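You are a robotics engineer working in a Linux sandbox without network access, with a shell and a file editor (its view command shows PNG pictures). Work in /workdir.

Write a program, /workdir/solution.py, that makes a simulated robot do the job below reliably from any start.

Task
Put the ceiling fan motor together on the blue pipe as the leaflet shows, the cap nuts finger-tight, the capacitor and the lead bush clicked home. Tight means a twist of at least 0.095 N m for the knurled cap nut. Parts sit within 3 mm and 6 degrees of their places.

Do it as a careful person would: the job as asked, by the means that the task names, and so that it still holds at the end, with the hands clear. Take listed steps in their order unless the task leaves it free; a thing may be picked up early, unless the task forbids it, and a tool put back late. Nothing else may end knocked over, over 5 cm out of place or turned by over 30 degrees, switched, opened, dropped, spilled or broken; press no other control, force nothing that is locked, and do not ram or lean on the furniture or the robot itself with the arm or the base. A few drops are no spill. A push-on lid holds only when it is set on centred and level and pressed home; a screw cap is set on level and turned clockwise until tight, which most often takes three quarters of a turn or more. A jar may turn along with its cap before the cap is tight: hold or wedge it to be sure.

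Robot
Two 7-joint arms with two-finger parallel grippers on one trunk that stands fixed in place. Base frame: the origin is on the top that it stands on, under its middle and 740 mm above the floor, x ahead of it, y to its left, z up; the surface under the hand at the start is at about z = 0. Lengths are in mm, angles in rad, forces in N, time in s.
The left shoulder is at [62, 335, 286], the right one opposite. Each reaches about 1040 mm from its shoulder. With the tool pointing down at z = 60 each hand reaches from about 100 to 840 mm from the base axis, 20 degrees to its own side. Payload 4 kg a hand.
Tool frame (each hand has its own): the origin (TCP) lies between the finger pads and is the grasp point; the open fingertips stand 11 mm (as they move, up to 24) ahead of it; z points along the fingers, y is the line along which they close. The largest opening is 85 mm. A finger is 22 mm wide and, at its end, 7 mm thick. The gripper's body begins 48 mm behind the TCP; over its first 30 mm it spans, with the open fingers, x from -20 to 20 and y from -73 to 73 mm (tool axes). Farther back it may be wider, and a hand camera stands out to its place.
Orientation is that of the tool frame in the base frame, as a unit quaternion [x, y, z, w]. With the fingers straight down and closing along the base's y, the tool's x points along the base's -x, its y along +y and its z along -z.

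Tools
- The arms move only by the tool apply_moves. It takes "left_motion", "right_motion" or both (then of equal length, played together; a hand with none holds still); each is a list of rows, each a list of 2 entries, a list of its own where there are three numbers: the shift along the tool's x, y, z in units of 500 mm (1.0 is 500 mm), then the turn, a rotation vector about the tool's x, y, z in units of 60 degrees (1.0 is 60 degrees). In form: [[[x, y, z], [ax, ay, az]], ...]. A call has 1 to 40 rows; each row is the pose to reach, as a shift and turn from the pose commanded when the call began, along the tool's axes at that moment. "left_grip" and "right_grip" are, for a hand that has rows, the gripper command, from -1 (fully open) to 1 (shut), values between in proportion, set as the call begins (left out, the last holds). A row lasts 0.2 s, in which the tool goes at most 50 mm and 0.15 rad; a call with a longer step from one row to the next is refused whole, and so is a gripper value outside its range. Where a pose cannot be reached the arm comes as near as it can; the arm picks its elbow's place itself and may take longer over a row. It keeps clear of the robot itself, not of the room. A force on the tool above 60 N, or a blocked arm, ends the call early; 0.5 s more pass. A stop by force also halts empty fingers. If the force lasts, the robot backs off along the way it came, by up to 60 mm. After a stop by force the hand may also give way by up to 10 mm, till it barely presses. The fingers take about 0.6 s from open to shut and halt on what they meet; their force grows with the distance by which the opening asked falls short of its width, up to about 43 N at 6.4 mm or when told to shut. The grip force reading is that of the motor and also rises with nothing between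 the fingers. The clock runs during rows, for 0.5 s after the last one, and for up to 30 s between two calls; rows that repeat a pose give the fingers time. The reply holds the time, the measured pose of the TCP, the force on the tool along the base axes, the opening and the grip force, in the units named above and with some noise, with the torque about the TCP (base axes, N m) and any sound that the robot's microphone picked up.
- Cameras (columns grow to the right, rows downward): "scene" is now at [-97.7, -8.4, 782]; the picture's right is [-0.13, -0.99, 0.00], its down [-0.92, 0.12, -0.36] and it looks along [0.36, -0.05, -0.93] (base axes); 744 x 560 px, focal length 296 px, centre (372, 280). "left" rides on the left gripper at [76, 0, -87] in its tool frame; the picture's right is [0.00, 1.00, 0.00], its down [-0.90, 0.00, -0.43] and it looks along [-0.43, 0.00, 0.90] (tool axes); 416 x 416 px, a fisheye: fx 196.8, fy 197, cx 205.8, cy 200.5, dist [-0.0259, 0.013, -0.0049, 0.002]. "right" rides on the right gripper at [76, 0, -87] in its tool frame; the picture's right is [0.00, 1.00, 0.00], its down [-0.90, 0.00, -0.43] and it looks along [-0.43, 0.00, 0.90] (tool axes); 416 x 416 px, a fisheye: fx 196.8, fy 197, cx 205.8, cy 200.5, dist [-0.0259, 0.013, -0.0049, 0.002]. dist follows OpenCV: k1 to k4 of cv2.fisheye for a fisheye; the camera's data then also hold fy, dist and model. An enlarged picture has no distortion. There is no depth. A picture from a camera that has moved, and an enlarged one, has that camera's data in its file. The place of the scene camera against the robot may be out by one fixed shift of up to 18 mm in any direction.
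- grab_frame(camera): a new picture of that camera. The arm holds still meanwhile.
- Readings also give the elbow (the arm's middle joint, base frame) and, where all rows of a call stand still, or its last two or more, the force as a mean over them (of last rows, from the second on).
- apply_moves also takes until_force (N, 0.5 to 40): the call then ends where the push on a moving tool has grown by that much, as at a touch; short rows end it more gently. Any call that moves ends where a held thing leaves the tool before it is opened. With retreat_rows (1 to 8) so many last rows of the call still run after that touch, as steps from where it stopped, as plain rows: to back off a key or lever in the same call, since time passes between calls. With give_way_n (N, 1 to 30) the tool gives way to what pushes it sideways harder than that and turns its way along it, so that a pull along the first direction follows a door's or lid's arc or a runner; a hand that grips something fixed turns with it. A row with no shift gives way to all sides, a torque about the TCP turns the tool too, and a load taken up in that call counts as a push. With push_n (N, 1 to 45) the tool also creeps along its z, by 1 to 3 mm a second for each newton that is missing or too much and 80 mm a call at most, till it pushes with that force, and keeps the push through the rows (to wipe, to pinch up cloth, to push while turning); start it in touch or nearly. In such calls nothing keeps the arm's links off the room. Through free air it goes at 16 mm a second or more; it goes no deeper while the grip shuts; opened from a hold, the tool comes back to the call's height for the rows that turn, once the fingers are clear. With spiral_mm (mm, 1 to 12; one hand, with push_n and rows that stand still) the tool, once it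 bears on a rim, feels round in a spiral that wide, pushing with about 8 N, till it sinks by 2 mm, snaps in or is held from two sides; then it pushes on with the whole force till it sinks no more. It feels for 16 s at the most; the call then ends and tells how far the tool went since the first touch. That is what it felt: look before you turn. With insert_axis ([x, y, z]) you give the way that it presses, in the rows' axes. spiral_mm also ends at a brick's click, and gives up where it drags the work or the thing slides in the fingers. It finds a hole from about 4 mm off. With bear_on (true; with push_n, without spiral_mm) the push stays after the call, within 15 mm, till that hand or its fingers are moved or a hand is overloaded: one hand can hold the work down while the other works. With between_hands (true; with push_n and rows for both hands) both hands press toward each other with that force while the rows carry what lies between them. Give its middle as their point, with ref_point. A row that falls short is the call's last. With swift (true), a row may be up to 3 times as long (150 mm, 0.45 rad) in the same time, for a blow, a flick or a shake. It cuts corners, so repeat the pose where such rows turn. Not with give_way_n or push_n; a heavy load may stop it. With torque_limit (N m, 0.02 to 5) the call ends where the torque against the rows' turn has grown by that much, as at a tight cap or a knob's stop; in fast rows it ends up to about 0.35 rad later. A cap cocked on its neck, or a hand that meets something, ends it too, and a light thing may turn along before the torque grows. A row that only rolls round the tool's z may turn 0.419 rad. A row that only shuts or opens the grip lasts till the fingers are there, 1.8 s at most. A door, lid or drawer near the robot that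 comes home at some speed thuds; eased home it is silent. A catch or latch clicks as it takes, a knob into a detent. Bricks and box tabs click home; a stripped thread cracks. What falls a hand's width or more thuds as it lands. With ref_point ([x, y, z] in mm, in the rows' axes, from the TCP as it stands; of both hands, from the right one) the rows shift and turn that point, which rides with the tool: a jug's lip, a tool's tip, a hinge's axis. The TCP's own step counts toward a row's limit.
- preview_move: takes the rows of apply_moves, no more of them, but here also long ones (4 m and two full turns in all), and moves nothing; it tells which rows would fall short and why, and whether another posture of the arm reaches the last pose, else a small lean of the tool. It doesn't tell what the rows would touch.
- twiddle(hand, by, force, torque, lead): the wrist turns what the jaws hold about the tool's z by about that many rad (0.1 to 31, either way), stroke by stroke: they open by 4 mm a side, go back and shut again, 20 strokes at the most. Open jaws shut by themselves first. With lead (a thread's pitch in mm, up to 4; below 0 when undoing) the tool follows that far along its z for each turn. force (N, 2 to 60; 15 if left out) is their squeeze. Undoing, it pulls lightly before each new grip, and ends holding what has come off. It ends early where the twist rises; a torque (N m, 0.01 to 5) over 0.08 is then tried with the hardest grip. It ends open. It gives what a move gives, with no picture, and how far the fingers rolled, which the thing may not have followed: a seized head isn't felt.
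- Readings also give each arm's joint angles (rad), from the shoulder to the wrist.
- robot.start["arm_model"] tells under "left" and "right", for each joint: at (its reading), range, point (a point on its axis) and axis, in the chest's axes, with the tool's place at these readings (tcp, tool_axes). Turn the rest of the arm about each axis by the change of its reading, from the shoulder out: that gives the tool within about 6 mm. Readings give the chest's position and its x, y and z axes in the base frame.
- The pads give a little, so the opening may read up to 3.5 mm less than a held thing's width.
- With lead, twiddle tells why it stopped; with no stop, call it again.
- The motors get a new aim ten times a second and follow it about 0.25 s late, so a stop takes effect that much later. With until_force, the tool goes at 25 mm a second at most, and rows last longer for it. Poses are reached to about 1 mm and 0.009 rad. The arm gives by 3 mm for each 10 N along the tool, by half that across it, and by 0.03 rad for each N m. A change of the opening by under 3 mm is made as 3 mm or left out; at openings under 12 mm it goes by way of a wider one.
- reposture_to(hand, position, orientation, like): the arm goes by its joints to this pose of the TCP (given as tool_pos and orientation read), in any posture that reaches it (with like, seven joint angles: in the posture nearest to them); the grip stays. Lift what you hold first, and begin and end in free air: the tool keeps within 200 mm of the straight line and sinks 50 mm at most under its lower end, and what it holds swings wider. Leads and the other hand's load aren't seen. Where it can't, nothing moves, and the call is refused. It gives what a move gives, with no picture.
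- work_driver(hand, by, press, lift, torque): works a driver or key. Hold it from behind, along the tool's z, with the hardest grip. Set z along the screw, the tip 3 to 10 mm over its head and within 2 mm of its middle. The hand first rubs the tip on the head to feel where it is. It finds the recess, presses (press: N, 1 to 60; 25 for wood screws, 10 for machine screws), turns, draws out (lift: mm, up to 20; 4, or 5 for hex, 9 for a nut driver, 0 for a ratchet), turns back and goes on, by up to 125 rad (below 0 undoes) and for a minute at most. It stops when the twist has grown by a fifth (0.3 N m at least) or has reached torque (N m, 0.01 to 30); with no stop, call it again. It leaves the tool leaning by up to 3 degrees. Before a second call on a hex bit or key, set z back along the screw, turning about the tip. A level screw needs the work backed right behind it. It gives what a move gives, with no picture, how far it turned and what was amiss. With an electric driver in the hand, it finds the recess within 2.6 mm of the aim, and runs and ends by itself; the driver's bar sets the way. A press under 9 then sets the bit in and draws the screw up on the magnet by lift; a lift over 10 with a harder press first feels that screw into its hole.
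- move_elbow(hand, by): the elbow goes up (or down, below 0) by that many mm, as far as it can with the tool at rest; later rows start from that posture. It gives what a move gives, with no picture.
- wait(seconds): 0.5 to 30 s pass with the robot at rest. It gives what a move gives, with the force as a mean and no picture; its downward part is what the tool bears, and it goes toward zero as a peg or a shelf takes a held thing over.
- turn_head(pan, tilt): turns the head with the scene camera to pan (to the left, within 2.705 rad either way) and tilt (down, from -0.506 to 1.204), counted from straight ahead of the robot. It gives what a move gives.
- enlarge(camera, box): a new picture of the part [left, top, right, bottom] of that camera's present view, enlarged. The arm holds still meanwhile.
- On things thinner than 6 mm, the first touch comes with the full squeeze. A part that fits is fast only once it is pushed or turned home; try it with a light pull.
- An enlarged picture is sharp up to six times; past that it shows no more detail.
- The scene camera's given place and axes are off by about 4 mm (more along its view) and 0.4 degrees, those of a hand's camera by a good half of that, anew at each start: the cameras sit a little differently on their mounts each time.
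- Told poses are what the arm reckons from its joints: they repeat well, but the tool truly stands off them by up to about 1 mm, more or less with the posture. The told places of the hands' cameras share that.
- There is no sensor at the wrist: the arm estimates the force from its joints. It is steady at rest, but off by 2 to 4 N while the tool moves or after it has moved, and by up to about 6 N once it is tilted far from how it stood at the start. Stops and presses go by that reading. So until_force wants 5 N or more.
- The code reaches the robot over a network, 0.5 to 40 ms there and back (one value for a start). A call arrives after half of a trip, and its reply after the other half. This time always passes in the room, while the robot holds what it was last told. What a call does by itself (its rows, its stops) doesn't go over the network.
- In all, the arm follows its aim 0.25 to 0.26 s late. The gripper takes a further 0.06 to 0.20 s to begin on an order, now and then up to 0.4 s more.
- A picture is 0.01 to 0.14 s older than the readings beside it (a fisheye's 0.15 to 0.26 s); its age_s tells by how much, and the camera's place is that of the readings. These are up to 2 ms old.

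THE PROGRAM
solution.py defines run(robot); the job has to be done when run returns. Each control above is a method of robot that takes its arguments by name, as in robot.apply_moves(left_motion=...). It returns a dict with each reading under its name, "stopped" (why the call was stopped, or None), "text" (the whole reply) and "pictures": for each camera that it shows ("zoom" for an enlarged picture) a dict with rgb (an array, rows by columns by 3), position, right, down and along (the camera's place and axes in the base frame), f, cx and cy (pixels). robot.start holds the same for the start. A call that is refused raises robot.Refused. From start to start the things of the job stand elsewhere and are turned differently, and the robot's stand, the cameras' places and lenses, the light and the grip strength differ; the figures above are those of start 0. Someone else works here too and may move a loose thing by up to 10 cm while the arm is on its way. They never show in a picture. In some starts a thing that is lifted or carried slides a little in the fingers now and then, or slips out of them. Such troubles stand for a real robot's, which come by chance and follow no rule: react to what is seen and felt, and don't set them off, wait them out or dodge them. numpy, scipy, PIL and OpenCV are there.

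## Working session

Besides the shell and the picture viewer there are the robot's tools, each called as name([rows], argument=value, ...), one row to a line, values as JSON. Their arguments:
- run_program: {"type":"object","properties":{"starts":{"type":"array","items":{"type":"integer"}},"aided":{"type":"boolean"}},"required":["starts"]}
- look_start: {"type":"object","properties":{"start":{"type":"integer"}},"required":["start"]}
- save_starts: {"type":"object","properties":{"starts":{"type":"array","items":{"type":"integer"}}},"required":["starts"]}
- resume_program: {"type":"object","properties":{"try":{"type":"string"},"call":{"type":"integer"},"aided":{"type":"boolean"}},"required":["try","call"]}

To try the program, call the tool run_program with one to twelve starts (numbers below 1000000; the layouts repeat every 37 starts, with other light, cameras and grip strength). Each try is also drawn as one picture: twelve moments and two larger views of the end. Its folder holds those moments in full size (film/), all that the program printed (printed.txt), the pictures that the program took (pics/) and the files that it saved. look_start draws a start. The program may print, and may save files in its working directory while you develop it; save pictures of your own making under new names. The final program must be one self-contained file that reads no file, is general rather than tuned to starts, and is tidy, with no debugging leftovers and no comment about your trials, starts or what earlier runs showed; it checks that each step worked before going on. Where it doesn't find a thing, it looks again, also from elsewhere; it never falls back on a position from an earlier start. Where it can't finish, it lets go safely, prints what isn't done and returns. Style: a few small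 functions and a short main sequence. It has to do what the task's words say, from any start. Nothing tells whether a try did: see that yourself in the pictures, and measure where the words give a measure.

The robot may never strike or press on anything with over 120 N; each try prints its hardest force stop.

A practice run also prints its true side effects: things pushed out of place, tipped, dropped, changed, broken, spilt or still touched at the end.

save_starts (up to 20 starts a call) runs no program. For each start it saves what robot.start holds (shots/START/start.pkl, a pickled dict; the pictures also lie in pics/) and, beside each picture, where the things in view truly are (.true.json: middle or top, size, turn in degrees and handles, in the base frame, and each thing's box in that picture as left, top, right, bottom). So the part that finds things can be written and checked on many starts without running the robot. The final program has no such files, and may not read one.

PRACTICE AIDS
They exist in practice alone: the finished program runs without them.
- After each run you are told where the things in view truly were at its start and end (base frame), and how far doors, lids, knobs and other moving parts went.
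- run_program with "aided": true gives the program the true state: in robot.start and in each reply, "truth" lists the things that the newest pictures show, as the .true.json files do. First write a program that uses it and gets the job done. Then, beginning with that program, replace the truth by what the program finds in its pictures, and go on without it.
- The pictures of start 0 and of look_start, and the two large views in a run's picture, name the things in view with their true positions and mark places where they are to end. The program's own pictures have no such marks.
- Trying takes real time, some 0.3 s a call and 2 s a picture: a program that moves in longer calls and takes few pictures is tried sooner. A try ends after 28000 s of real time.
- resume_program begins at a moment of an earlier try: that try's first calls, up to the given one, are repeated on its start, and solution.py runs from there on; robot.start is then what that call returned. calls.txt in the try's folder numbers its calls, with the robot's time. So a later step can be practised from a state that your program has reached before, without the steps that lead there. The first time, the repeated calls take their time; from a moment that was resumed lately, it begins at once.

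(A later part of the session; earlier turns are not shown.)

```bash
cd /workdir; cat src/a_geometry.py src/b_parts.py src/c_vision.py; cat dev/lib.py
```

```text
"""Puts the ceiling fan motor together on the blue pipe, in the order of its leaflet.

Lengths are in mm and angles in rad. A pose is a 4 x 4 matrix in the base frame. The pose
of a part has its origin in the middle of the part's foot and its z along the part's axis.
"""
from dataclasses import dataclass, replace

import cv2
import numpy as np
from scipy.ndimage import gaussian_filter1d
from scipy.spatial.transform import Rotation

UP = np.array([0., 0., 1.])
FULL_TURN = np.arange(24) * np.pi / 12


class Failed(Exception):
    """A move or a step did not work."""


# ---------------------------------------------------------------- poses

def shift(x=0., y=0., z=0.):
    return np.array([[1, 0, 0, x], [0, 1, 0, y], [0, 0, 1, z], [0, 0, 0, 1.]])


def turn(x=0., y=0., z=0.):
    pose = np.eye(4)
    pose[:3, :3] = cv2.Rodrigues(np.array([x, y, z], float))[0]
    return pose


def at(pose):
    return pose[:3, 3]


def heading(pose):
    return np.arctan2(pose[1, 0], pose[0, 0])


def carry(pose, points):
    return points @ pose[:3, :3].T + at(pose)


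def length(vectors):
    return np.linalg.norm(vectors, axis=-1)


def unit(vectors):
    return vectors / length(vectors)[..., None]


def apart(a, b):
    """Distance between two poses, seen from above."""
    return length(at(a)[:2] - at(b)[:2])


def tilt_to(axis):
    """The shortest turn that takes z to this direction."""
    return turn(*np.cross(UP, axis) * np.arccos(axis[2]) / max(length(axis[:2]), 1e-9))


def pointing(yaw, lean=0.):
    """Fingers down with the hand camera towards yaw; a positive lean raises the camera."""
    return turn(z=yaw) @ turn(y=-lean) @ np.diag([1., -1, -1, 1])


# ---------------------------------------------------------------- the parts

def ring(radius, x=0., count=16):
    angles = np.arange(count) * 2 * np.pi / count
    return np.column_stack([x + radius * np.cos(angles), radius * np.sin(angles)])


def disc(radius, x=0.):
    return np.vstack([ring(radius, x, 10), ring(radius / 2, x, 5)])


def patch(xs, ys):
    return np.array([(x, y) for x in xs for y in ys], float)


@dataclass
class Kind:
    """What a part looks like and how it is held."""
    radius: float
    height: float
    width: float = 0.    # between the pads
    grip: float = 2.     # height of the fingertips over the foot
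    level: float = 0.    # height of the marks
    marks: tuple = ()    # (colour, points seen from above); '-' before a colour means any other
    edges: tuple = ()    # (contrast of inside to outside, profile of (radius, height), x of its axis)
    yaws: tuple = (0.,)  # headings that look different


LIGHT, RED, BRASS, BLUE = np.array([[.6, .6, .6], [.8, -.8, 0], [.4, .4, -.8], [-.6, 0, .6]])
SHAFT_END = ((-LIGHT, [(3.6, 0)], 0),)
STUD_END = ((LIGHT, [(2, 0), (2.5, -.6), (2.5, -3)], 0),)
KINDS = {
    'housing': Kind(
        83, 98, level=83,
        marks=(('brown', ring(75, count=32)), ('grey', ring(61, count=32)), ('-brown', ring(92))),
        edges=((RED, [(83, 83)], 0), (-RED, [(66, 83)], 0), (LIGHT, [(21.05, 50)], 0))),
    'black bearing': Kind(
        16, 10, width=32, grip=4, level=10,
        marks=(('dark', ring(11)), ('grey', ring(14.6)), ('-dark', ring(7.4)), ('-dark', ring(23))),
        edges=((LIGHT, [(8.8, 10)], 0), (-LIGHT, [(13.2, 10)], 0))),
    'stator': Kind(
        56, 125, width=12, grip=86, level=36,
        marks=(('warm', np.vstack([ring(46, count=32), ring(31)])), ('-warm', disc(18)), ('-copper', ring(66))),
        edges=((-LIGHT, [(3.6, 118)], 0), (LIGHT, [(11, 37)], 0))),
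    'spacer': Kind(
        11, 9, width=22, level=9,
        marks=(('brass', ring(9.6)), ('-brass', ring(20)), ('-brass', disc(4))),
        edges=((BRASS, [(11, 0), (11, 9)], 0), (-LIGHT, [(8.3, 9)], 0))),
    'blue bearing': Kind(
        17.5, 11, width=35, level=11,
        marks=(('blue', ring(12.5)), ('-blue', ring(20)), ('-blue', disc(5))),
        edges=((-BLUE, [(10.3, 11)], 0), (BLUE, [(14.7, 11)], 0))),
    'cover': Kind(
        83, 24, width=45, grip=12.5, level=3,
        marks=(('brown', np.vstack([ring(79, count=32), ring(32)])), ('-brown', ring(88, count=32))),
        edges=((RED, [(83, 0), (83, 3)], 0),)),
    'washer': Kind(
        7, 3, width=14, grip=-1.5, level=18,
        marks=(('red', ring(5.2)), ('-red', ring(11))),
        edges=((RED, [(7, 0), (7, 3)], 0), (-RED, [(-3.3, 0), (-3.3, 3)], 0))),
    'nut': Kind(
        7, 15, width=13.5, level=7,
        marks=(('brass', disc(5)), ('-brass', ring(14))),
        edges=((BRASS, [(6.8, 0), (6.8, 8), (6.6, 10), (5.8, 12.2), (4.4, 13.8), (2.4, 14.7), (0, 15)], 0),)),
    'clip': Kind(
        11, 16, width=21, grip=3, level=16, yaws=tuple(np.arange(48) * np.pi / 24),
        marks=(('white', ring(8.5)), ('white', ring(15, 31.5)), ('-white', disc(3)),
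               ('-white', np.vstack([ring(15)[3:-2], ring(21, 31.5)[np.r_[-5:6]]]))),
        edges=((LIGHT, [(10.5, 16)], 0), (-LIGHT, [(6.4, 16)], 0), (LIGHT, [(16.7, 16)], 31.5))),
    'lying capacitor': Kind(
        26, 27, width=27, grip=3, level=17, yaws=tuple(np.arange(36) * np.pi / 36),
        marks=(('grey', patch(range(-20, 21, 5), (-9, -3, 3, 9))), ('white', patch(range(-20, 21, 5), (-4, 4))),
               ('-grey', patch(range(-20, 21, 5), (-18, 18))), ('-white', patch((-29, 29), (-8, 0, 8))))),
    'capacitor': Kind(
        13.5, 48, width=27, grip=26, level=48,
        edges=((-LIGHT, [(11.4, 48)], 0),)),
    'bush': Kind(
        10, 14, width=20, grip=3, level=7,
        marks=(('dark', disc(8)), ('-dark', ring(18))),
        edges=((-LIGHT, [(10, 0), (10, 13), (9, 14)], 0), (-LIGHT, [(3, 14)], 0))),
}


# ---------------------------------------------------------------- seeing

def project(view, points):
    rays = np.asarray(points, float) - view['position']
    x, y, z = rays @ view['right'], rays @ view['down'], rays @ view['along']
    scale = 1 / np.maximum(z, 1e-3)
    if view.get('model') == 'fisheye':
        angle = np.arctan2(np.hypot(x, y), z)
        scale = angle * np.polyval([*view['dist'][::-1], 1], angle ** 2) / (np.hypot(x, y) + 1e-9)
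    return np.stack([view['cx'] + view['f'] * x * scale, view['cy'] + view['f'] * y * scale], -1)


def corrected(view, error):
    """The view with its camera shifted and turned by six numbers, in the camera's own axes."""
    axes = np.array([view['right'], view['down'], view['along']])
    right, down, along = turn(*error[3:])[:3, :3] @ axes
    return dict(view, position=view['position'] + error[:3] @ axes, right=right, down=down, along=along)


def colours_at(view, pixels):
    """Logarithms of red, green and blue at a two-dimensional array of pixels; nan off the picture."""
    pixels = np.clip(pixels - .5, -9, 9999).astype(np.float32)
    return cv2.remap(np.log(view['rgb'].astype(np.float32) + 4), pixels[..., 0], pixels[..., 1],
                     cv2.INTER_LINEAR, borderValue=(np.nan,) * 3)


def blur(image, sigma):
    return cv2.GaussianBlur(image.astype(np.float32), (0, 0), sigma)


HUES = {'table': [(-.2, -.24), (-.13, -.33)], 'neutral': [(0, -.08), (-.05, .08)], 'brown': [(.33, -.19)],
        'wood': [(.27, -.52)], 'brass': [(.22, -.95), (0, -.7), (.05, -1.1)], 'copper': [(.58, -.75)],
        'red': [(.74, -.27)], 'blue': [(-.3, .45)], 'pipe': [(-.75, .2)]}


class Plan:
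    """The table seen from straight above, a pixel to the millimetre, sorted into colours."""
    LEVEL = 10.

    def __init__(self, views, low, high):
        self.eye, self.low = views[0]['position'], np.round(low)
        self.xy = np.stack(np.meshgrid(*map(np.arange, self.low, high), indexing='ij'), -1)
        points = np.dstack([self.xy, np.full(self.xy.shape[:2], self.LEVEL)])
        image = np.full(points.shape, np.nan, np.float32)
        for view in views:
            image = np.where(np.isnan(image), colours_at(view, project(view, points)), image)
        seen = ~np.isnan(image).any(-1)
        image = np.nan_to_num(image)
        hue = image[..., ::2] - image[..., 1:2]
        green = seen & (length(hue - HUES['table'][0]) < .12)
        if green.sum() > 500:
            hue += HUES['table'][0] - np.median(hue[green], 0) + (.02, 0)
        nearest = np.argmin([np.min([length((hue - h) * (1, .6)) for h in hues], 0) for hues in HUES.values()], 0)
        masks = {name: seen & (nearest == i) for i, name in enumerate(HUES)}
        table = masks['table'].astype(np.float32)
        wide = [cv2.blur(cv2.blur(x, (61, 61)), (61, 61)) for x in (image[..., 1] * table, table)]
        bright = image[..., 1] - (wide[0] + .01 * np.median(image[..., 1])) / (wide[1] + .01)
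        masks['dark'] = (masks['neutral'] | masks['table']) & (bright < -.45)
        masks['table'] &= abs(bright) < .45
        masks['grey'] = masks['neutral'] & (bright > -.35)
        masks['white'] = masks['neutral'] & (bright > .3)
        masks['warm'] = masks['copper'] | masks['brown'] | masks['wood']
        self.masks = {name: blur(mask, .7) for name, mask in masks.items()}

    def share(self, colour, points):
        """How much of each set of points (on the last but one axis) has this colour."""
        mask = self.masks[colour.lstrip('-')]
        index = np.clip(np.round(points - self.low).astype(int), 0, np.array(mask.shape) - 1)
        share = mask[index[..., 0], index[..., 1]].mean(-1)
        return 1 - share if colour[0] == '-' else share

    def scale(self, level):
        return (self.eye[2] - self.LEVEL) / (self.eye[2] - level)

    def to_world(self, xy, level):
        return self.eye[:2] + (xy - self.eye[:2]) / self.scale(level)

    def from_world(self, xy, level):
        return self.eye[:2] + (xy - self.eye[:2]) * self.scale(level)

    def find(self, kind, least=.4):
        """(score, pose) of the places that show the marks of this kind, the best first."""
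        step, size = 1 + int(kind.radius // 25), int(min(3 * kind.radius, 200))
        near = cv2.blur(self.masks[kind.marks[0][0]], (size, size)) > .06
        near &= cv2.blur(self.masks['table'], (3 * size, 3 * size)) > .1
        spots, found = self.xy[::step, ::step][near[::step, ::step]], []
        for yaw in kind.yaws:
            xy, score = spots, np.ones(len(spots))
            for colour, points in kind.marks:
                score = score * self.share(colour, xy[:, None] + points @ turn(z=yaw)[:2, :2].T * self.scale(kind.level))
                xy, score = xy[score > least], score[score > least]
            found.append(np.column_stack([score, xy, np.full(len(xy), yaw)]))
        found, results = np.vstack(found), []
        while len(found):
            best = found[np.argmax(found[:, 0])]
            same = length(found[:, 1:3] - best[1:3]) < 2 * kind.radius
            top = found[same & (found[:, 0] > .9 * best[0]) & (abs(found[:, 3] - best[3]) < .3)].mean(0)
            results.append((best[0], shift(*self.to_world(top[1:3], kind.level)) @ turn(z=top[3])))
            found = found[~same]
        return results


def outline(view, pose, edges, count=60):
    """Points of a turned part's edges as this view sees them, with their tangents and contrasts."""
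    angles = np.arange(count) * 2 * np.pi / count
    out = np.column_stack([np.cos(angles), np.sin(angles), 0 * angles]) @ pose[:3, :3].T
    along, points = np.cross(pose[:3, 2], out), []
    for _, profile, x in edges:
        radius, height = np.array(profile).T
        stack = carry(pose, np.array([x, 0, 0])) + abs(radius)[:, None, None] * out + height[:, None, None] * pose[:3, 2]
        across = np.cross(along, view['position'] - stack.mean(0))
        outermost = np.argmax((stack * across).sum(-1) * np.sign(radius[0]), 0)
        points.append(stack[outermost, np.arange(count)])
    return np.vstack(points), np.tile(along, (len(edges), 1)), np.repeat([edge[0] for edge in edges], count, 0)


def find_edges(view, pose, edges, reach):
    """Where the picture shows each outline point, within reach mm: pixels, normals, found or not."""
    points, tangents, contrasts = outline(view, pose, edges)
    pixels = project(view, points)
    along = unit(project(view, points + .1 * tangents) - pixels)
    normals = along[:, ::-1] * (-1, 1)
    span = max(1.5, reach * view['f'] / length(points[0] - view['position']))
    steps = np.arange(-span - 2, span + 2.1, .5)
    lines = pixels[:, None] + normals[:, None] * steps[:, None]
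    profile = np.mean([colours_at(view, lines + k * along[:, None]) for k in (-1.5, 0, 1.5)], 0)
    fall = -np.nan_to_num(gaussian_filter1d((profile * contrasts[:, None]).sum(-1), 2, axis=1, order=1))
    peak = 4 + np.argmax(fall[:, 4:-4], 1)
    before, top, after = (fall[np.arange(len(peak)), peak + k] for k in (-1, 0, 1))
    offset = steps[peak] + np.clip(.25 * (before - after) / np.minimum(before - 2 * top + after, -1e-9), -.5, .5)
    return pixels + normals * offset[:, None], normals, (top >= before) & (top >= after) & (top > .012)


def fit(model, spread, reach):
    """Fits model(x), a list of (view, pose, edges), to the pictures; x is expected within spread of 0.

    Returns x and the share of the outline that the pictures confirm."""
    spread, x = np.array(spread, float), np.zeros(len(spread))
    for span in reach * np.array([1, .7, .4, .2, .1, .1]):
        pixels, normals, found = map(np.concatenate, zip(*(find_edges(*m, span) for m in model(x * spread))))

        def miss(x):
            drawn = np.vstack([project(m[0], outline(*m)[0]) for m in model(x * spread)])
            return ((drawn - pixels) * normals).sum(1)

        left = miss(x)
        slopes = np.column_stack([(miss(x + 1e-3 * d) - left) / 1e-3 for d in np.eye(len(x))])
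        step = np.zeros(len(x))
        for scale in np.geomspace(max(np.median(abs(left)), .7) * 2, .7, 8):
            weight = found / (1 + ((left + slopes @ step) / scale) ** 2) ** 2
            step = np.linalg.solve(slopes.T @ (weight[:, None] * slopes) + np.eye(len(x)), -slopes.T @ (weight * left) - x)
        x = x + step
    return x * spread, np.mean(found & (abs(miss(x)) < 1.2))


def refine(views, pose, edges, spread=(2, 2, 1, 0, 0, 0), reach=3.):
    """The pose, shifted and turned in its own axes until its edges lie on those in the views."""
    def moved(x):
        return pose @ shift(*x[:3]) @ turn(*x[3:])

    x, quality = fit(lambda x: [(view, moved(x), edges) for view in views], spread, reach)
    return moved(x), quality


import glob, pickle, json, sys, time
import numpy as np
from PIL import Image, ImageDraw
for _f in sorted(glob.glob('/workdir/src/*.py')): exec(compile(open(_f).read(),_f,'exec'))
np.set_printoptions(precision=2,suppress=True,linewidth=220)
def load(path):
    c=json.load(open(path+'.json'))
    for k in('position','right','down','along'): c[k]=np.array(c[k])
    c['rgb']=np.array(Image.open(path+'.png').convert('RGB')); return c
def overlay(view,items,size=416,text=''):
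    k=size/view['rgb'].shape[1]; im=Image.fromarray((255*(view['rgb']/255)**.7).astype(np.uint8)).resize((size,int(view['rgb'].shape[0]*k)),Image.LANCZOS); d=ImageDraw.Draw(im)
    for pose,edges in items:
        for u,v in project(view,outline(view,pose,edges)[0])*k: d.ellipse([u-1,v-1,u+.5,v+.5],fill=(0,255,255))
    d.text((2,2),text,fill=(255,255,0)); return im
def sheet(ims,cols,out='/tmp/m.png'):
    w,h=max(i.width for i in ims),max(i.height for i in ims); M=Image.new('RGB',(w*cols,h*((len(ims)+cols-1)//cols)))
    for k,i in enumerate(ims): M.paste(i,(k%cols*w,k//cols*h))
    M.save(out)
NAMES={'black-sealed bearing':'black bearing','blue-sealed bearing':'blue bearing','rewound fan stator':'stator','brass spacer':'spacer','brown top cover':'cover','red fibre washer':'washer','knurled cap nut':'nut','capacitor clip':'clip','white running capacitor':'lying capacitor','black lead bush':'bush','studded rotor housing':'housing'}
```

```bash
cd /workdir; cat dev/exp_head.py
```

```text
import numpy as np, cv2, json
from scipy.spatial.transform import Rotation as Rot
UP=np.array([0.,0.,1.])
WRIST=309.5
def rz(a): return Rot.from_rotvec([0,0,a]).as_matrix()
def wrap(a): return (a+np.pi)%(2*np.pi)-np.pi
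def frame(yaw,lean=0.):
    x=np.array([np.cos(lean),0,np.sin(lean)]); z=np.array([np.sin(lean),0,-np.cos(lean)])
    return rz(yaw)@np.column_stack([x,np.cross(z,x),z])
def arc(a,b):
    c=np.cross(a,b); s=np.linalg.norm(c)
    return c/max(s,1e-12)*np.arctan2(s,a@b)
def project(cam, P):
    d=np.asarray(P,float)-cam['position']
    x,y,z=d@cam['right'],d@cam['down'],d@cam['along']
    if cam.get('model')=='fisheye':
        r=np.hypot(x,y); t=np.arctan2(r,z); k=cam['dist']
        s=t*(1+k[0]*t**2+k[1]*t**4+k[2]*t**6+k[3]*t**8)/np.maximum(r,1e-9)
        return np.stack([cam['cx']+cam['f']*x*s,cam['cy']+cam['fy']*y*s],-1)
    return np.stack([cam['cx']+cam['f']*x/z,cam['cy']+cam.get('fy',cam['f'])*y/z],-1)
TRUTH={}
def note(r):
    for t in r.get('truth') or []:
        TRUTH[t['name']+str(t['centre'])]=t
class Arm:
    def __init__(s,robot,name):
        s.robot,s.name=robot,name; s.r=robot.wait(seconds=.5); s.lens=robot.grab_frame(camera=name)['pictures'][name]
        s.shoulder=np.array([60,330. if name=='left' else -330.,286])
        s.p,s.R=s.pose()
        s.cam_t=s.R.T@(s.lens['position']-s.p); s.cam_R=np.array([s.lens[k] for k in('right','down','along')])@s.R
    def get(s,k): return s.r[s.name+'_'+k]
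    def pose(s): return np.array(s.get('tool_pos')),Rot.from_quat(s.get('orientation')).as_matrix()
    def rows(s,poses):
        return [[list(s.R.T@(p-s.p)/500),list(Rot.from_matrix(s.R.T@R).as_rotvec()*3/np.pi)] for p,R in poses]
    def play(s,poses,gap=None,**k):
        if gap is not None: k[s.name+'_grip']=float(np.clip(1-gap/42.5,-1,1))
        for i in range(0,len(poses),40):
            part=poses[i:i+40]
            s.r=s.robot.apply_moves(**{s.name+'_motion':s.rows(part)},**k)
            s.p,s.R=part[-1]
            if s.r['stopped'] or 'push_n' in k:
                s.p,s.R=s.pose(); break
        return s.r
    def line(s,p,R=None,step=40,hold=0):
        R=s.R if R is None else R; p=np.array(p,float)
        w=Rot.from_matrix(R@s.R.T).as_rotvec()
        n=int(max(np.linalg.norm(p-s.p)/step,np.linalg.norm(w)/0.14))+1
        return [(s.p+(p-s.p)*t,Rot.from_rotvec(w*t).as_matrix()@s.R) for t in np.arange(1,n+1)/n]+[(p,R)]*hold
    def move(s,p,R=None,step=40,hold=0,**k): return s.play(s.line(p,R,step,hold),**k)
    def polar(s,p,R):
        w=p-WRIST*R[:,2]-s.shoulder; az=np.arctan2(w[1],w[0]); L=rz(-az)@R
        tilt=arc(-UP,L[:,2]); x=Rot.from_rotvec(-tilt).apply(L[:,0])
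        return np.array([np.hypot(*w[:2]),az,p[2],tilt[0],tilt[1],np.arctan2(x[1],x[0])])
    def unpolar(s,q):
        R=rz(q[1])@Rot.from_rotvec([q[3],q[4],0]).as_matrix()@frame(q[5])
        p=s.shoulder+rz(q[1])@[q[0],0,0]+WRIST*R[:,2]; p[2]=q[2]
        return p,R
    def sweep(s,p,R,hold=0):
        a,b=s.polar(s.p,s.R),s.polar(np.array(p,float),R)
        for n in range(1,200):
            P=[s.unpolar(a+(b-a)*t) for t in np.arange(n+1)/n]
            if all(np.linalg.norm(u[0]-v[0])<45 and Rot.from_matrix(u[1].T@v[1]).magnitude()<0.145 for u,v in zip(P,P[1:])): break
        return P[1:]+P[-1:]*hold
    def swing(s,p,R,hold=0,**k): return s.play(s.sweep(p,R,hold),**k)
    def azimuth(s,p): return np.arctan2(p[1]-s.shoulder[1],p[0]-s.shoulder[0])
    def zoom(s,P,mm):
        p,R=s.pose(); A=s.cam_R@R.T
        cam=dict(s.lens,position=p+R@s.cam_t,right=A[0],down=A[1],along=A[2])
        u,v=project(cam,P); half=max(34.7,197*mm/np.linalg.norm(cam['position']-P))
        r=s.robot.enlarge(camera=s.name,box=[float(max(0,u-half)),float(max(0,v-half)),float(min(416,u+half)),float(min(416,v+half))]); note(r)
        return r['pictures']['zoom']
    def log(s,tag=''):
        p,R=s.pose()
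        print(tag,s.name,'t',s.r['time'],'p',p,'err',np.round(p-s.p,2),np.round(Rot.from_matrix(R@s.R.T).as_rotvec(),3),'q',np.round(s.get('joint angles'),2),'elb',s.get('elbow'),'F',s.get('ft_force'),'gap',s.get('finger_gap'),s.r['stopped'] or '')
def ry(a): return Rot.from_rotvec([0,a,0]).as_matrix()
UPPER,FORE=420.8,314.4
def posture(arm,p,R):
    w=p-WRIST*R[:,2]-arm.shoulder; d=np.linalg.norm(w)
    if not 250<d<730: return None
    az=np.arctan2(w[1],w[0])
    q2=np.arccos(w[2]/d)-np.arccos((UPPER**2+d*d-FORE**2)/(2*UPPER*d))
    q4=np.arccos((d*d-UPPER**2-FORE**2)/(2*UPPER*FORE))
    M=(rz(az)@ry(q2+q4)).T@R@rz(np.pi)
    s=1 if M[0,2]>=0 else -1
    q5=np.arctan2(s*M[1,2],s*M[0,2]); q6=s*np.arccos(np.clip(M[2,2],-1,1)); q7=np.arctan2(s*M[2,1],-s*M[2,0])
    return np.array([az,q2,0,q4,q5,q6,q7])
def jump(arm,p,R,**k):
    p=np.array(p,float)
    q=posture(arm,p,R)*([-1,1,1,1,1,1,1] if arm.name=='left' else [1,1,-1,1,-1,1,-1])
    arm.r=arm.robot.reposture_to(hand=arm.name,position=list(p),orientation=list(Rot.from_matrix(R).as_quat()),like=list(q))
    arm.p,arm.R=p,R
    return q
from scipy.ndimage import gaussian_filter1d
import pickle
np.set_printoptions(precision=2,suppress=True,linewidth=200)
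def tip(g): return 24.2-56+np.sqrt(56**2-(g/2-6.2)**2)
def play(s,poses,gap=None,**k):
    if gap is not None: k[s.name+'_grip']=float(np.clip(1-gap/42.5,-1,1))
    for i in range(0,len(poses),40):
        part=poses[i:i+40]; p0=s.p
        s.r=s.robot.apply_moves(**{s.name+'_motion':s.rows(part)},**k)
        s.p,s.R=part[-1]; p,R=s.pose()
        extra=s.r['text'].split('head pan')[1].split('\n')[1:]
        extra=[e for e in extra if 'as much as was asked' not in e]
        if extra: print('    >>',extra)
        if s.r['stopped'] and 'on the row' in s.r['stopped']:
            d=(s.p-p0)/np.linalg.norm(s.p-p0); s.p=p0+d*((p-p0)@d); break
        if s.r['stopped'] or 'push_n' in k or np.linalg.norm(p-s.p)>4:
            s.p,s.R=p,R; break
    return s.r
Arm.play=play
def short(a,tag): print(tag,a.pose()[0],'cmd',a.p,'F',a.get('ft_force'),'gap',a.get('finger_gap'),a.get('gripper_force'))
Arm.err=np.zeros(6)
def see(a,P,mm): return corrected(a.zoom(P,mm),a.err)
def in_tool(a,P,mm):
    p,R=a.pose(); raw=a.zoom(p+R@np.array(P,float),mm)
    v=dict(raw,position=a.cam_t,right=a.cam_R[0],down=a.cam_R[1],along=a.cam_R[2])
    return corrected(v,a.err)
W=(.3,.3,.3); K=(-.3,-.3,-.3)
RINGS={'black':[(8.8,10,W),(13.2,10,K)],'blue':[(10.3,11,(.5,.5,0)),(14.7,11,(-.5,-.5,0))],'spacer':[(11,9,(1,0,-.5)),(8.3,9,(-.6,-.4,0))],
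 'washer':[(7,3,(1,-1.5,0)),(3.3,3,(-1,1.5,0))],'bush':[(3,14,None),(10,12,(0,-1,0))],'nut':[(7,7,(1,0,-1))],'cover':[(83,3,(1,-1,0)),(8.2,24,K)],
 'collar':[(10.5,16,W),(6.7,16,K)],'housing':[(83,33,(1,-1,0)),(66,33,(0,.5,.5)),(21.05,0,W)],'shaft':[(3.6,0,K)]}
def rings(v,kind,c,axis=UP): return [(v,*circle(c+axis*z,r,axis),pol) for r,z,pol in RINGS[kind]]
def meas(a,kind,c,mm=30,prior=(2,2,.3)):
    c=np.array(c,float); v=see(a,c+UP*RINGS[kind][0][1],mm)
    x,q=fit(lambda x:rings(v,kind,x),c,prior,[10,6,4,2,2]); print(' meas',kind,x,np.array(q).ravel()); return x
def held(a,kind,z,mm=22):
    v=in_tool(a,[0,0,z-RINGS[kind][0][1]],mm)
    x,q=fit(lambda x:rings(v,kind,x[:3],Rot.from_rotvec([0,x[3],0]).apply(-UP)),[0,0,z,0],[1,1,1,.02],[12,8,4,2,2]); print(' held',kind,x,'nominal z %.2f'%z,np.array(q).ravel()); return x
def calibrate(a,H):
    H=np.array([H[0],H[1],52.]); az=a.azimuth(H); V=[]
    for tw,off,z in((-2.36,0,215),(-.79,-70,170),(.79,0,130),(2.36,0,215)):
        R=frame(az+tw); jump(a,np.array([H[0],H[1],z])+R[:,0]*off,R); V.append(a.zoom(H+[0,0,33],92))
    def model(x): return sum([rings(corrected(v,x[:6]),'housing',np.array([x[6],x[7],H[2]])) for v in V],[])
    x,q=fit(model,[0]*6+[*H[:2]],[2,2,2,.005,.005,.005,2,2],[10,8,5,3,2,2])
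    jump(a,[x[6],x[7],140],frame(az+1)); a.move(a.p,gap=0,hold=3)
    for off,tag in((0,'floor'),(19,'seat rim'),(60,'flange')):
        P=np.array([x[6],x[7],0])+a.R[:,0]*off
        a.move(P+[0,0,125]); a.move(P+[0,0,80 if off<30 else 115]); a.move(P+[0,0,55],step=2,until_force=6); print(tag,a.pose()[0][2]-24.2); a.move(P+[0,0,140])
    H[2]=a.z=a.pose()[0][2]*0+51
    x,q=fit(model,x,[2,2,2,.005,.005,.005,2,2],[5,3,2,2])
    a.err=x[:6]; print('cal',x[:3],x[3:6]*1e3,x[6:],np.mean(q,0)); return np.array([x[6],x[7],0])
def pick(a,kind,c,dia,grip,yaw,measure=True):
    c=np.array(c,float); R=frame(yaw)
    a.move([*a.p[:2],215]); jump(a,[c[0],c[1],215],R); a.move(a.p,gap=dia+14,hold=1)
    if measure: c=meas(a,kind,c,max(40,dia*2.2))
    a.move([c[0],c[1],c[2]+grip+tip(dia)+50],hold=1)
    if measure: c=meas(a,kind,c,max(25,dia*2.2))
    a.move([c[0],c[1],c[2]+grip+tip(dia)+10]); a.move([c[0],c[1],c[2]+grip+tip(dia)],step=4,until_force=8)
    a.move(a.p,gap=0,hold=3); short(a,'grasp '+kind); z=a.pose()[0][2]-c[2]
    a.move([c[0],c[1],215]); return z
def truth(name): return [np.array(t['centre']) for t in TRUTH.values() if name in t['name']]
def park(a):
    sg=np.sign(a.shoulder[1]); jump(a,[330,330*sg,300],frame(0)); jump(a,[550,330*sg,620],frame(0,1.3)); a.log('park')
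def sample(cam,uv):
    uv=(uv-0.5).astype(np.float32)
    return cv2.remap(cam['rgb'].astype(np.float32),uv[...,0],uv[...,1],cv2.INTER_LINEAR,borderValue=(np.nan,)*3)
def plan(cam,c,half,res):
    g=np.arange(-half,half+res/2,res)
    P=np.asarray(c,float)+np.stack([*np.meshgrid(g,g,indexing='ij'),np.zeros((len(g),len(g)))],-1)
    return sample(cam,project(cam,P))
def circle(c,r,axis=UP,n=90):
    u=np.cross(axis,[0.13,0.99,0.05]); u/=np.linalg.norm(u); v=np.cross(axis,u)
    a=np.arange(n)*2*np.pi/n; d=np.cos(a)[:,None]*u+np.sin(a)[:,None]*v
    return c+r*d,np.cross(d,axis)*0+d,np.cross(axis,d)
def corrected(cam,e):
    A=np.array([cam['right'],cam['down'],cam['along']]); B=Rot.from_rotvec(e[3:]).as_matrix()@A
    return dict(cam,position=cam['position']+A.T@e[:3],right=B[0],down=B[1],along=B[2])
def find_edges(cam,P,D,T,reach,pol=None):
    uv=project(cam,P); t=project(cam,P+T*0.1)-uv; n=np.stack([t[:,1],-t[:,0]],1); n/=np.linalg.norm(n,axis=1,keepdims=True)
    o=((project(cam,P+D*0.1)-uv)*n).sum(1); n*=np.sign(o)[:,None]
    s=np.arange(-reach-3,reach+3.1,0.5)
    tt=np.stack([-n[:,1],n[:,0]],1)
    prof=np.mean([sample(cam,uv[:,None]+n[:,None]*s[None,:,None]+k*tt[:,None]) for k in(-1,0,1)],0)
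    g=gaussian_filter1d(prof,2,axis=1,order=1,mode='nearest')
    sc=np.linalg.norm(g,axis=2) if pol is None else -(g@np.array(pol,float))
    sc=np.nan_to_num(sc); i=6+np.argmax(sc[:,6:-6],1); k=np.arange(len(i))
    a,b,c=sc[k,i-1],sc[k,i],sc[k,i+1]
    ok=(b>=a)&(b>=c)&(b>0.7)
    off=s[i]+0.5*np.clip(0.5*(a-c)/np.minimum(a-2*b+c,-1e-6),-1,1)
    return uv+n*off[:,None],n,ok*1.0
def fit(model,x0,prior,reaches):
    x=np.array(x0,float); x0=x.copy(); prior=np.array(prior,float)
    for reach in reaches:
        E=[find_edges(cam,P,D,T,reach,pol) for cam,P,D,T,pol in model(x)]
        def res(x): return np.concatenate([((project(m[0],m[1])-e)*n).sum(1) for m,(e,n,ok) in zip(model(x),E)])
        ok=np.concatenate([e[2] for e in E]); r=res(x)
        J=np.stack([(res(x+np.eye(len(x))[i]*prior[i]*1e-3)-r)/1e-3 for i in range(len(x))],1)
        d=np.zeros(len(x))
        for s in np.geomspace(max(reach/2,0.5),0.4,6):
            w=ok/(1+((r+J@d)/s)**2)**2/0.5**2
            d=np.linalg.solve(J.T@(w[:,None]*J)+np.eye(len(x)),-J.T@(w*r)-(x-x0)/prior)
        x+=d*prior
    r=res(x); good=(ok>0)&(abs(r)<1)
    i=np.cumsum([0]+[len(e[2]) for e in E])
    return x,[(good[a:b].mean(),np.sqrt(np.mean(r[a:b][good[a:b]]**2)) if good[a:b].any() else 0) for a,b in zip(i,i[1:])]

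def lower(a,C,x,z0,z1,tag,force=6):
    p=C-a.R@x[:3]
    a.move([p[0],p[1],a.p[2]]); a.move(p+UP*z0,hold=1); short(a,' above'); a.move(p+UP*z1,step=2,until_force=force)
    print(tag,'foot at',a.pose()[0][2]-x[2]); short(a,' down')
RINGS['housing2']=[(83,33,(1,-1,0)),(66,33,(0,.5,.5)),(14.7,52,(-.5,-.5,0)),(3.5,113,K)]
def calibrate2(a,H):
    az=a.azimuth(H); V=[]
    jump(a,[H[0],H[1],215],frame(az)); a.move(a.p,gap=0,hold=3); a.move([H[0],H[1],195]); a.move([H[0],H[1],175],step=2,until_force=6); z=a.pose()[0][2]-24.2-113; print('z',z)
    a.move([H[0],H[1],215],gap=85)
    for tw,off,zz in((-2.36,0,215),(-.79,-60,215),(.79,0,215),(2.36,0,215)):
        R=frame(az+tw); jump(a,np.array([H[0],H[1],zz])+R[:,0]*off,R); V.append(a.zoom(np.array([H[0],H[1],83]),92))
    def model(x): return sum([rings(corrected(v,x[:6]),'housing2',np.array([x[6],x[7],z])) for v in V],[])
    x,q=fit(model,[0]*6+[*H[:2]],[2,2,2,.005,.005,.005,2,2],[10,8,5,3,2,2])
    a.err=x[:6]; print('cal',x[:3],x[3:6]*1e3,x[6:],np.mean(q,0)); return np.array([x[6],x[7],0])
def holes(v,c,yaw,axis=UP,ks=range(4),r=3.6,z=3,pol=(-1,1,0)):
    Q=Rot.from_rotvec(arc(UP*np.sign(axis[2]),axis)).as_matrix()
    return [(v,*circle(c+axis*z+Q@rz(yaw+k*np.pi/2)@[75.5,0,0],r,axis,24),pol) for k in ks]

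CAL='8004950f010000000000008c166e756d70792e5f636f72652e6d756c74696172726179948c0c5f7265636f6e7374727563749493948c056e756d7079948c076e6461727261799493944b0085944301629487945294284b014b06859468038c0564747970659493948c02663894898887945294284b038c013c944e4e4e4affffffff4affffffff4b00749462894330262f0b916d39cbbf8c703a5ae9f9f23fbad3ab714867f0bf6c911e66536a56bfaaf1d49915fc5dbf10f9f9a911ab7d3f94749462680268054b008594680787945294284b014b038594680f894318e2cddf0c080e78404d221c408cbf574000000000000000009474946268008c067363616c6172949394680f43080000000000506440948694529487942e'
```

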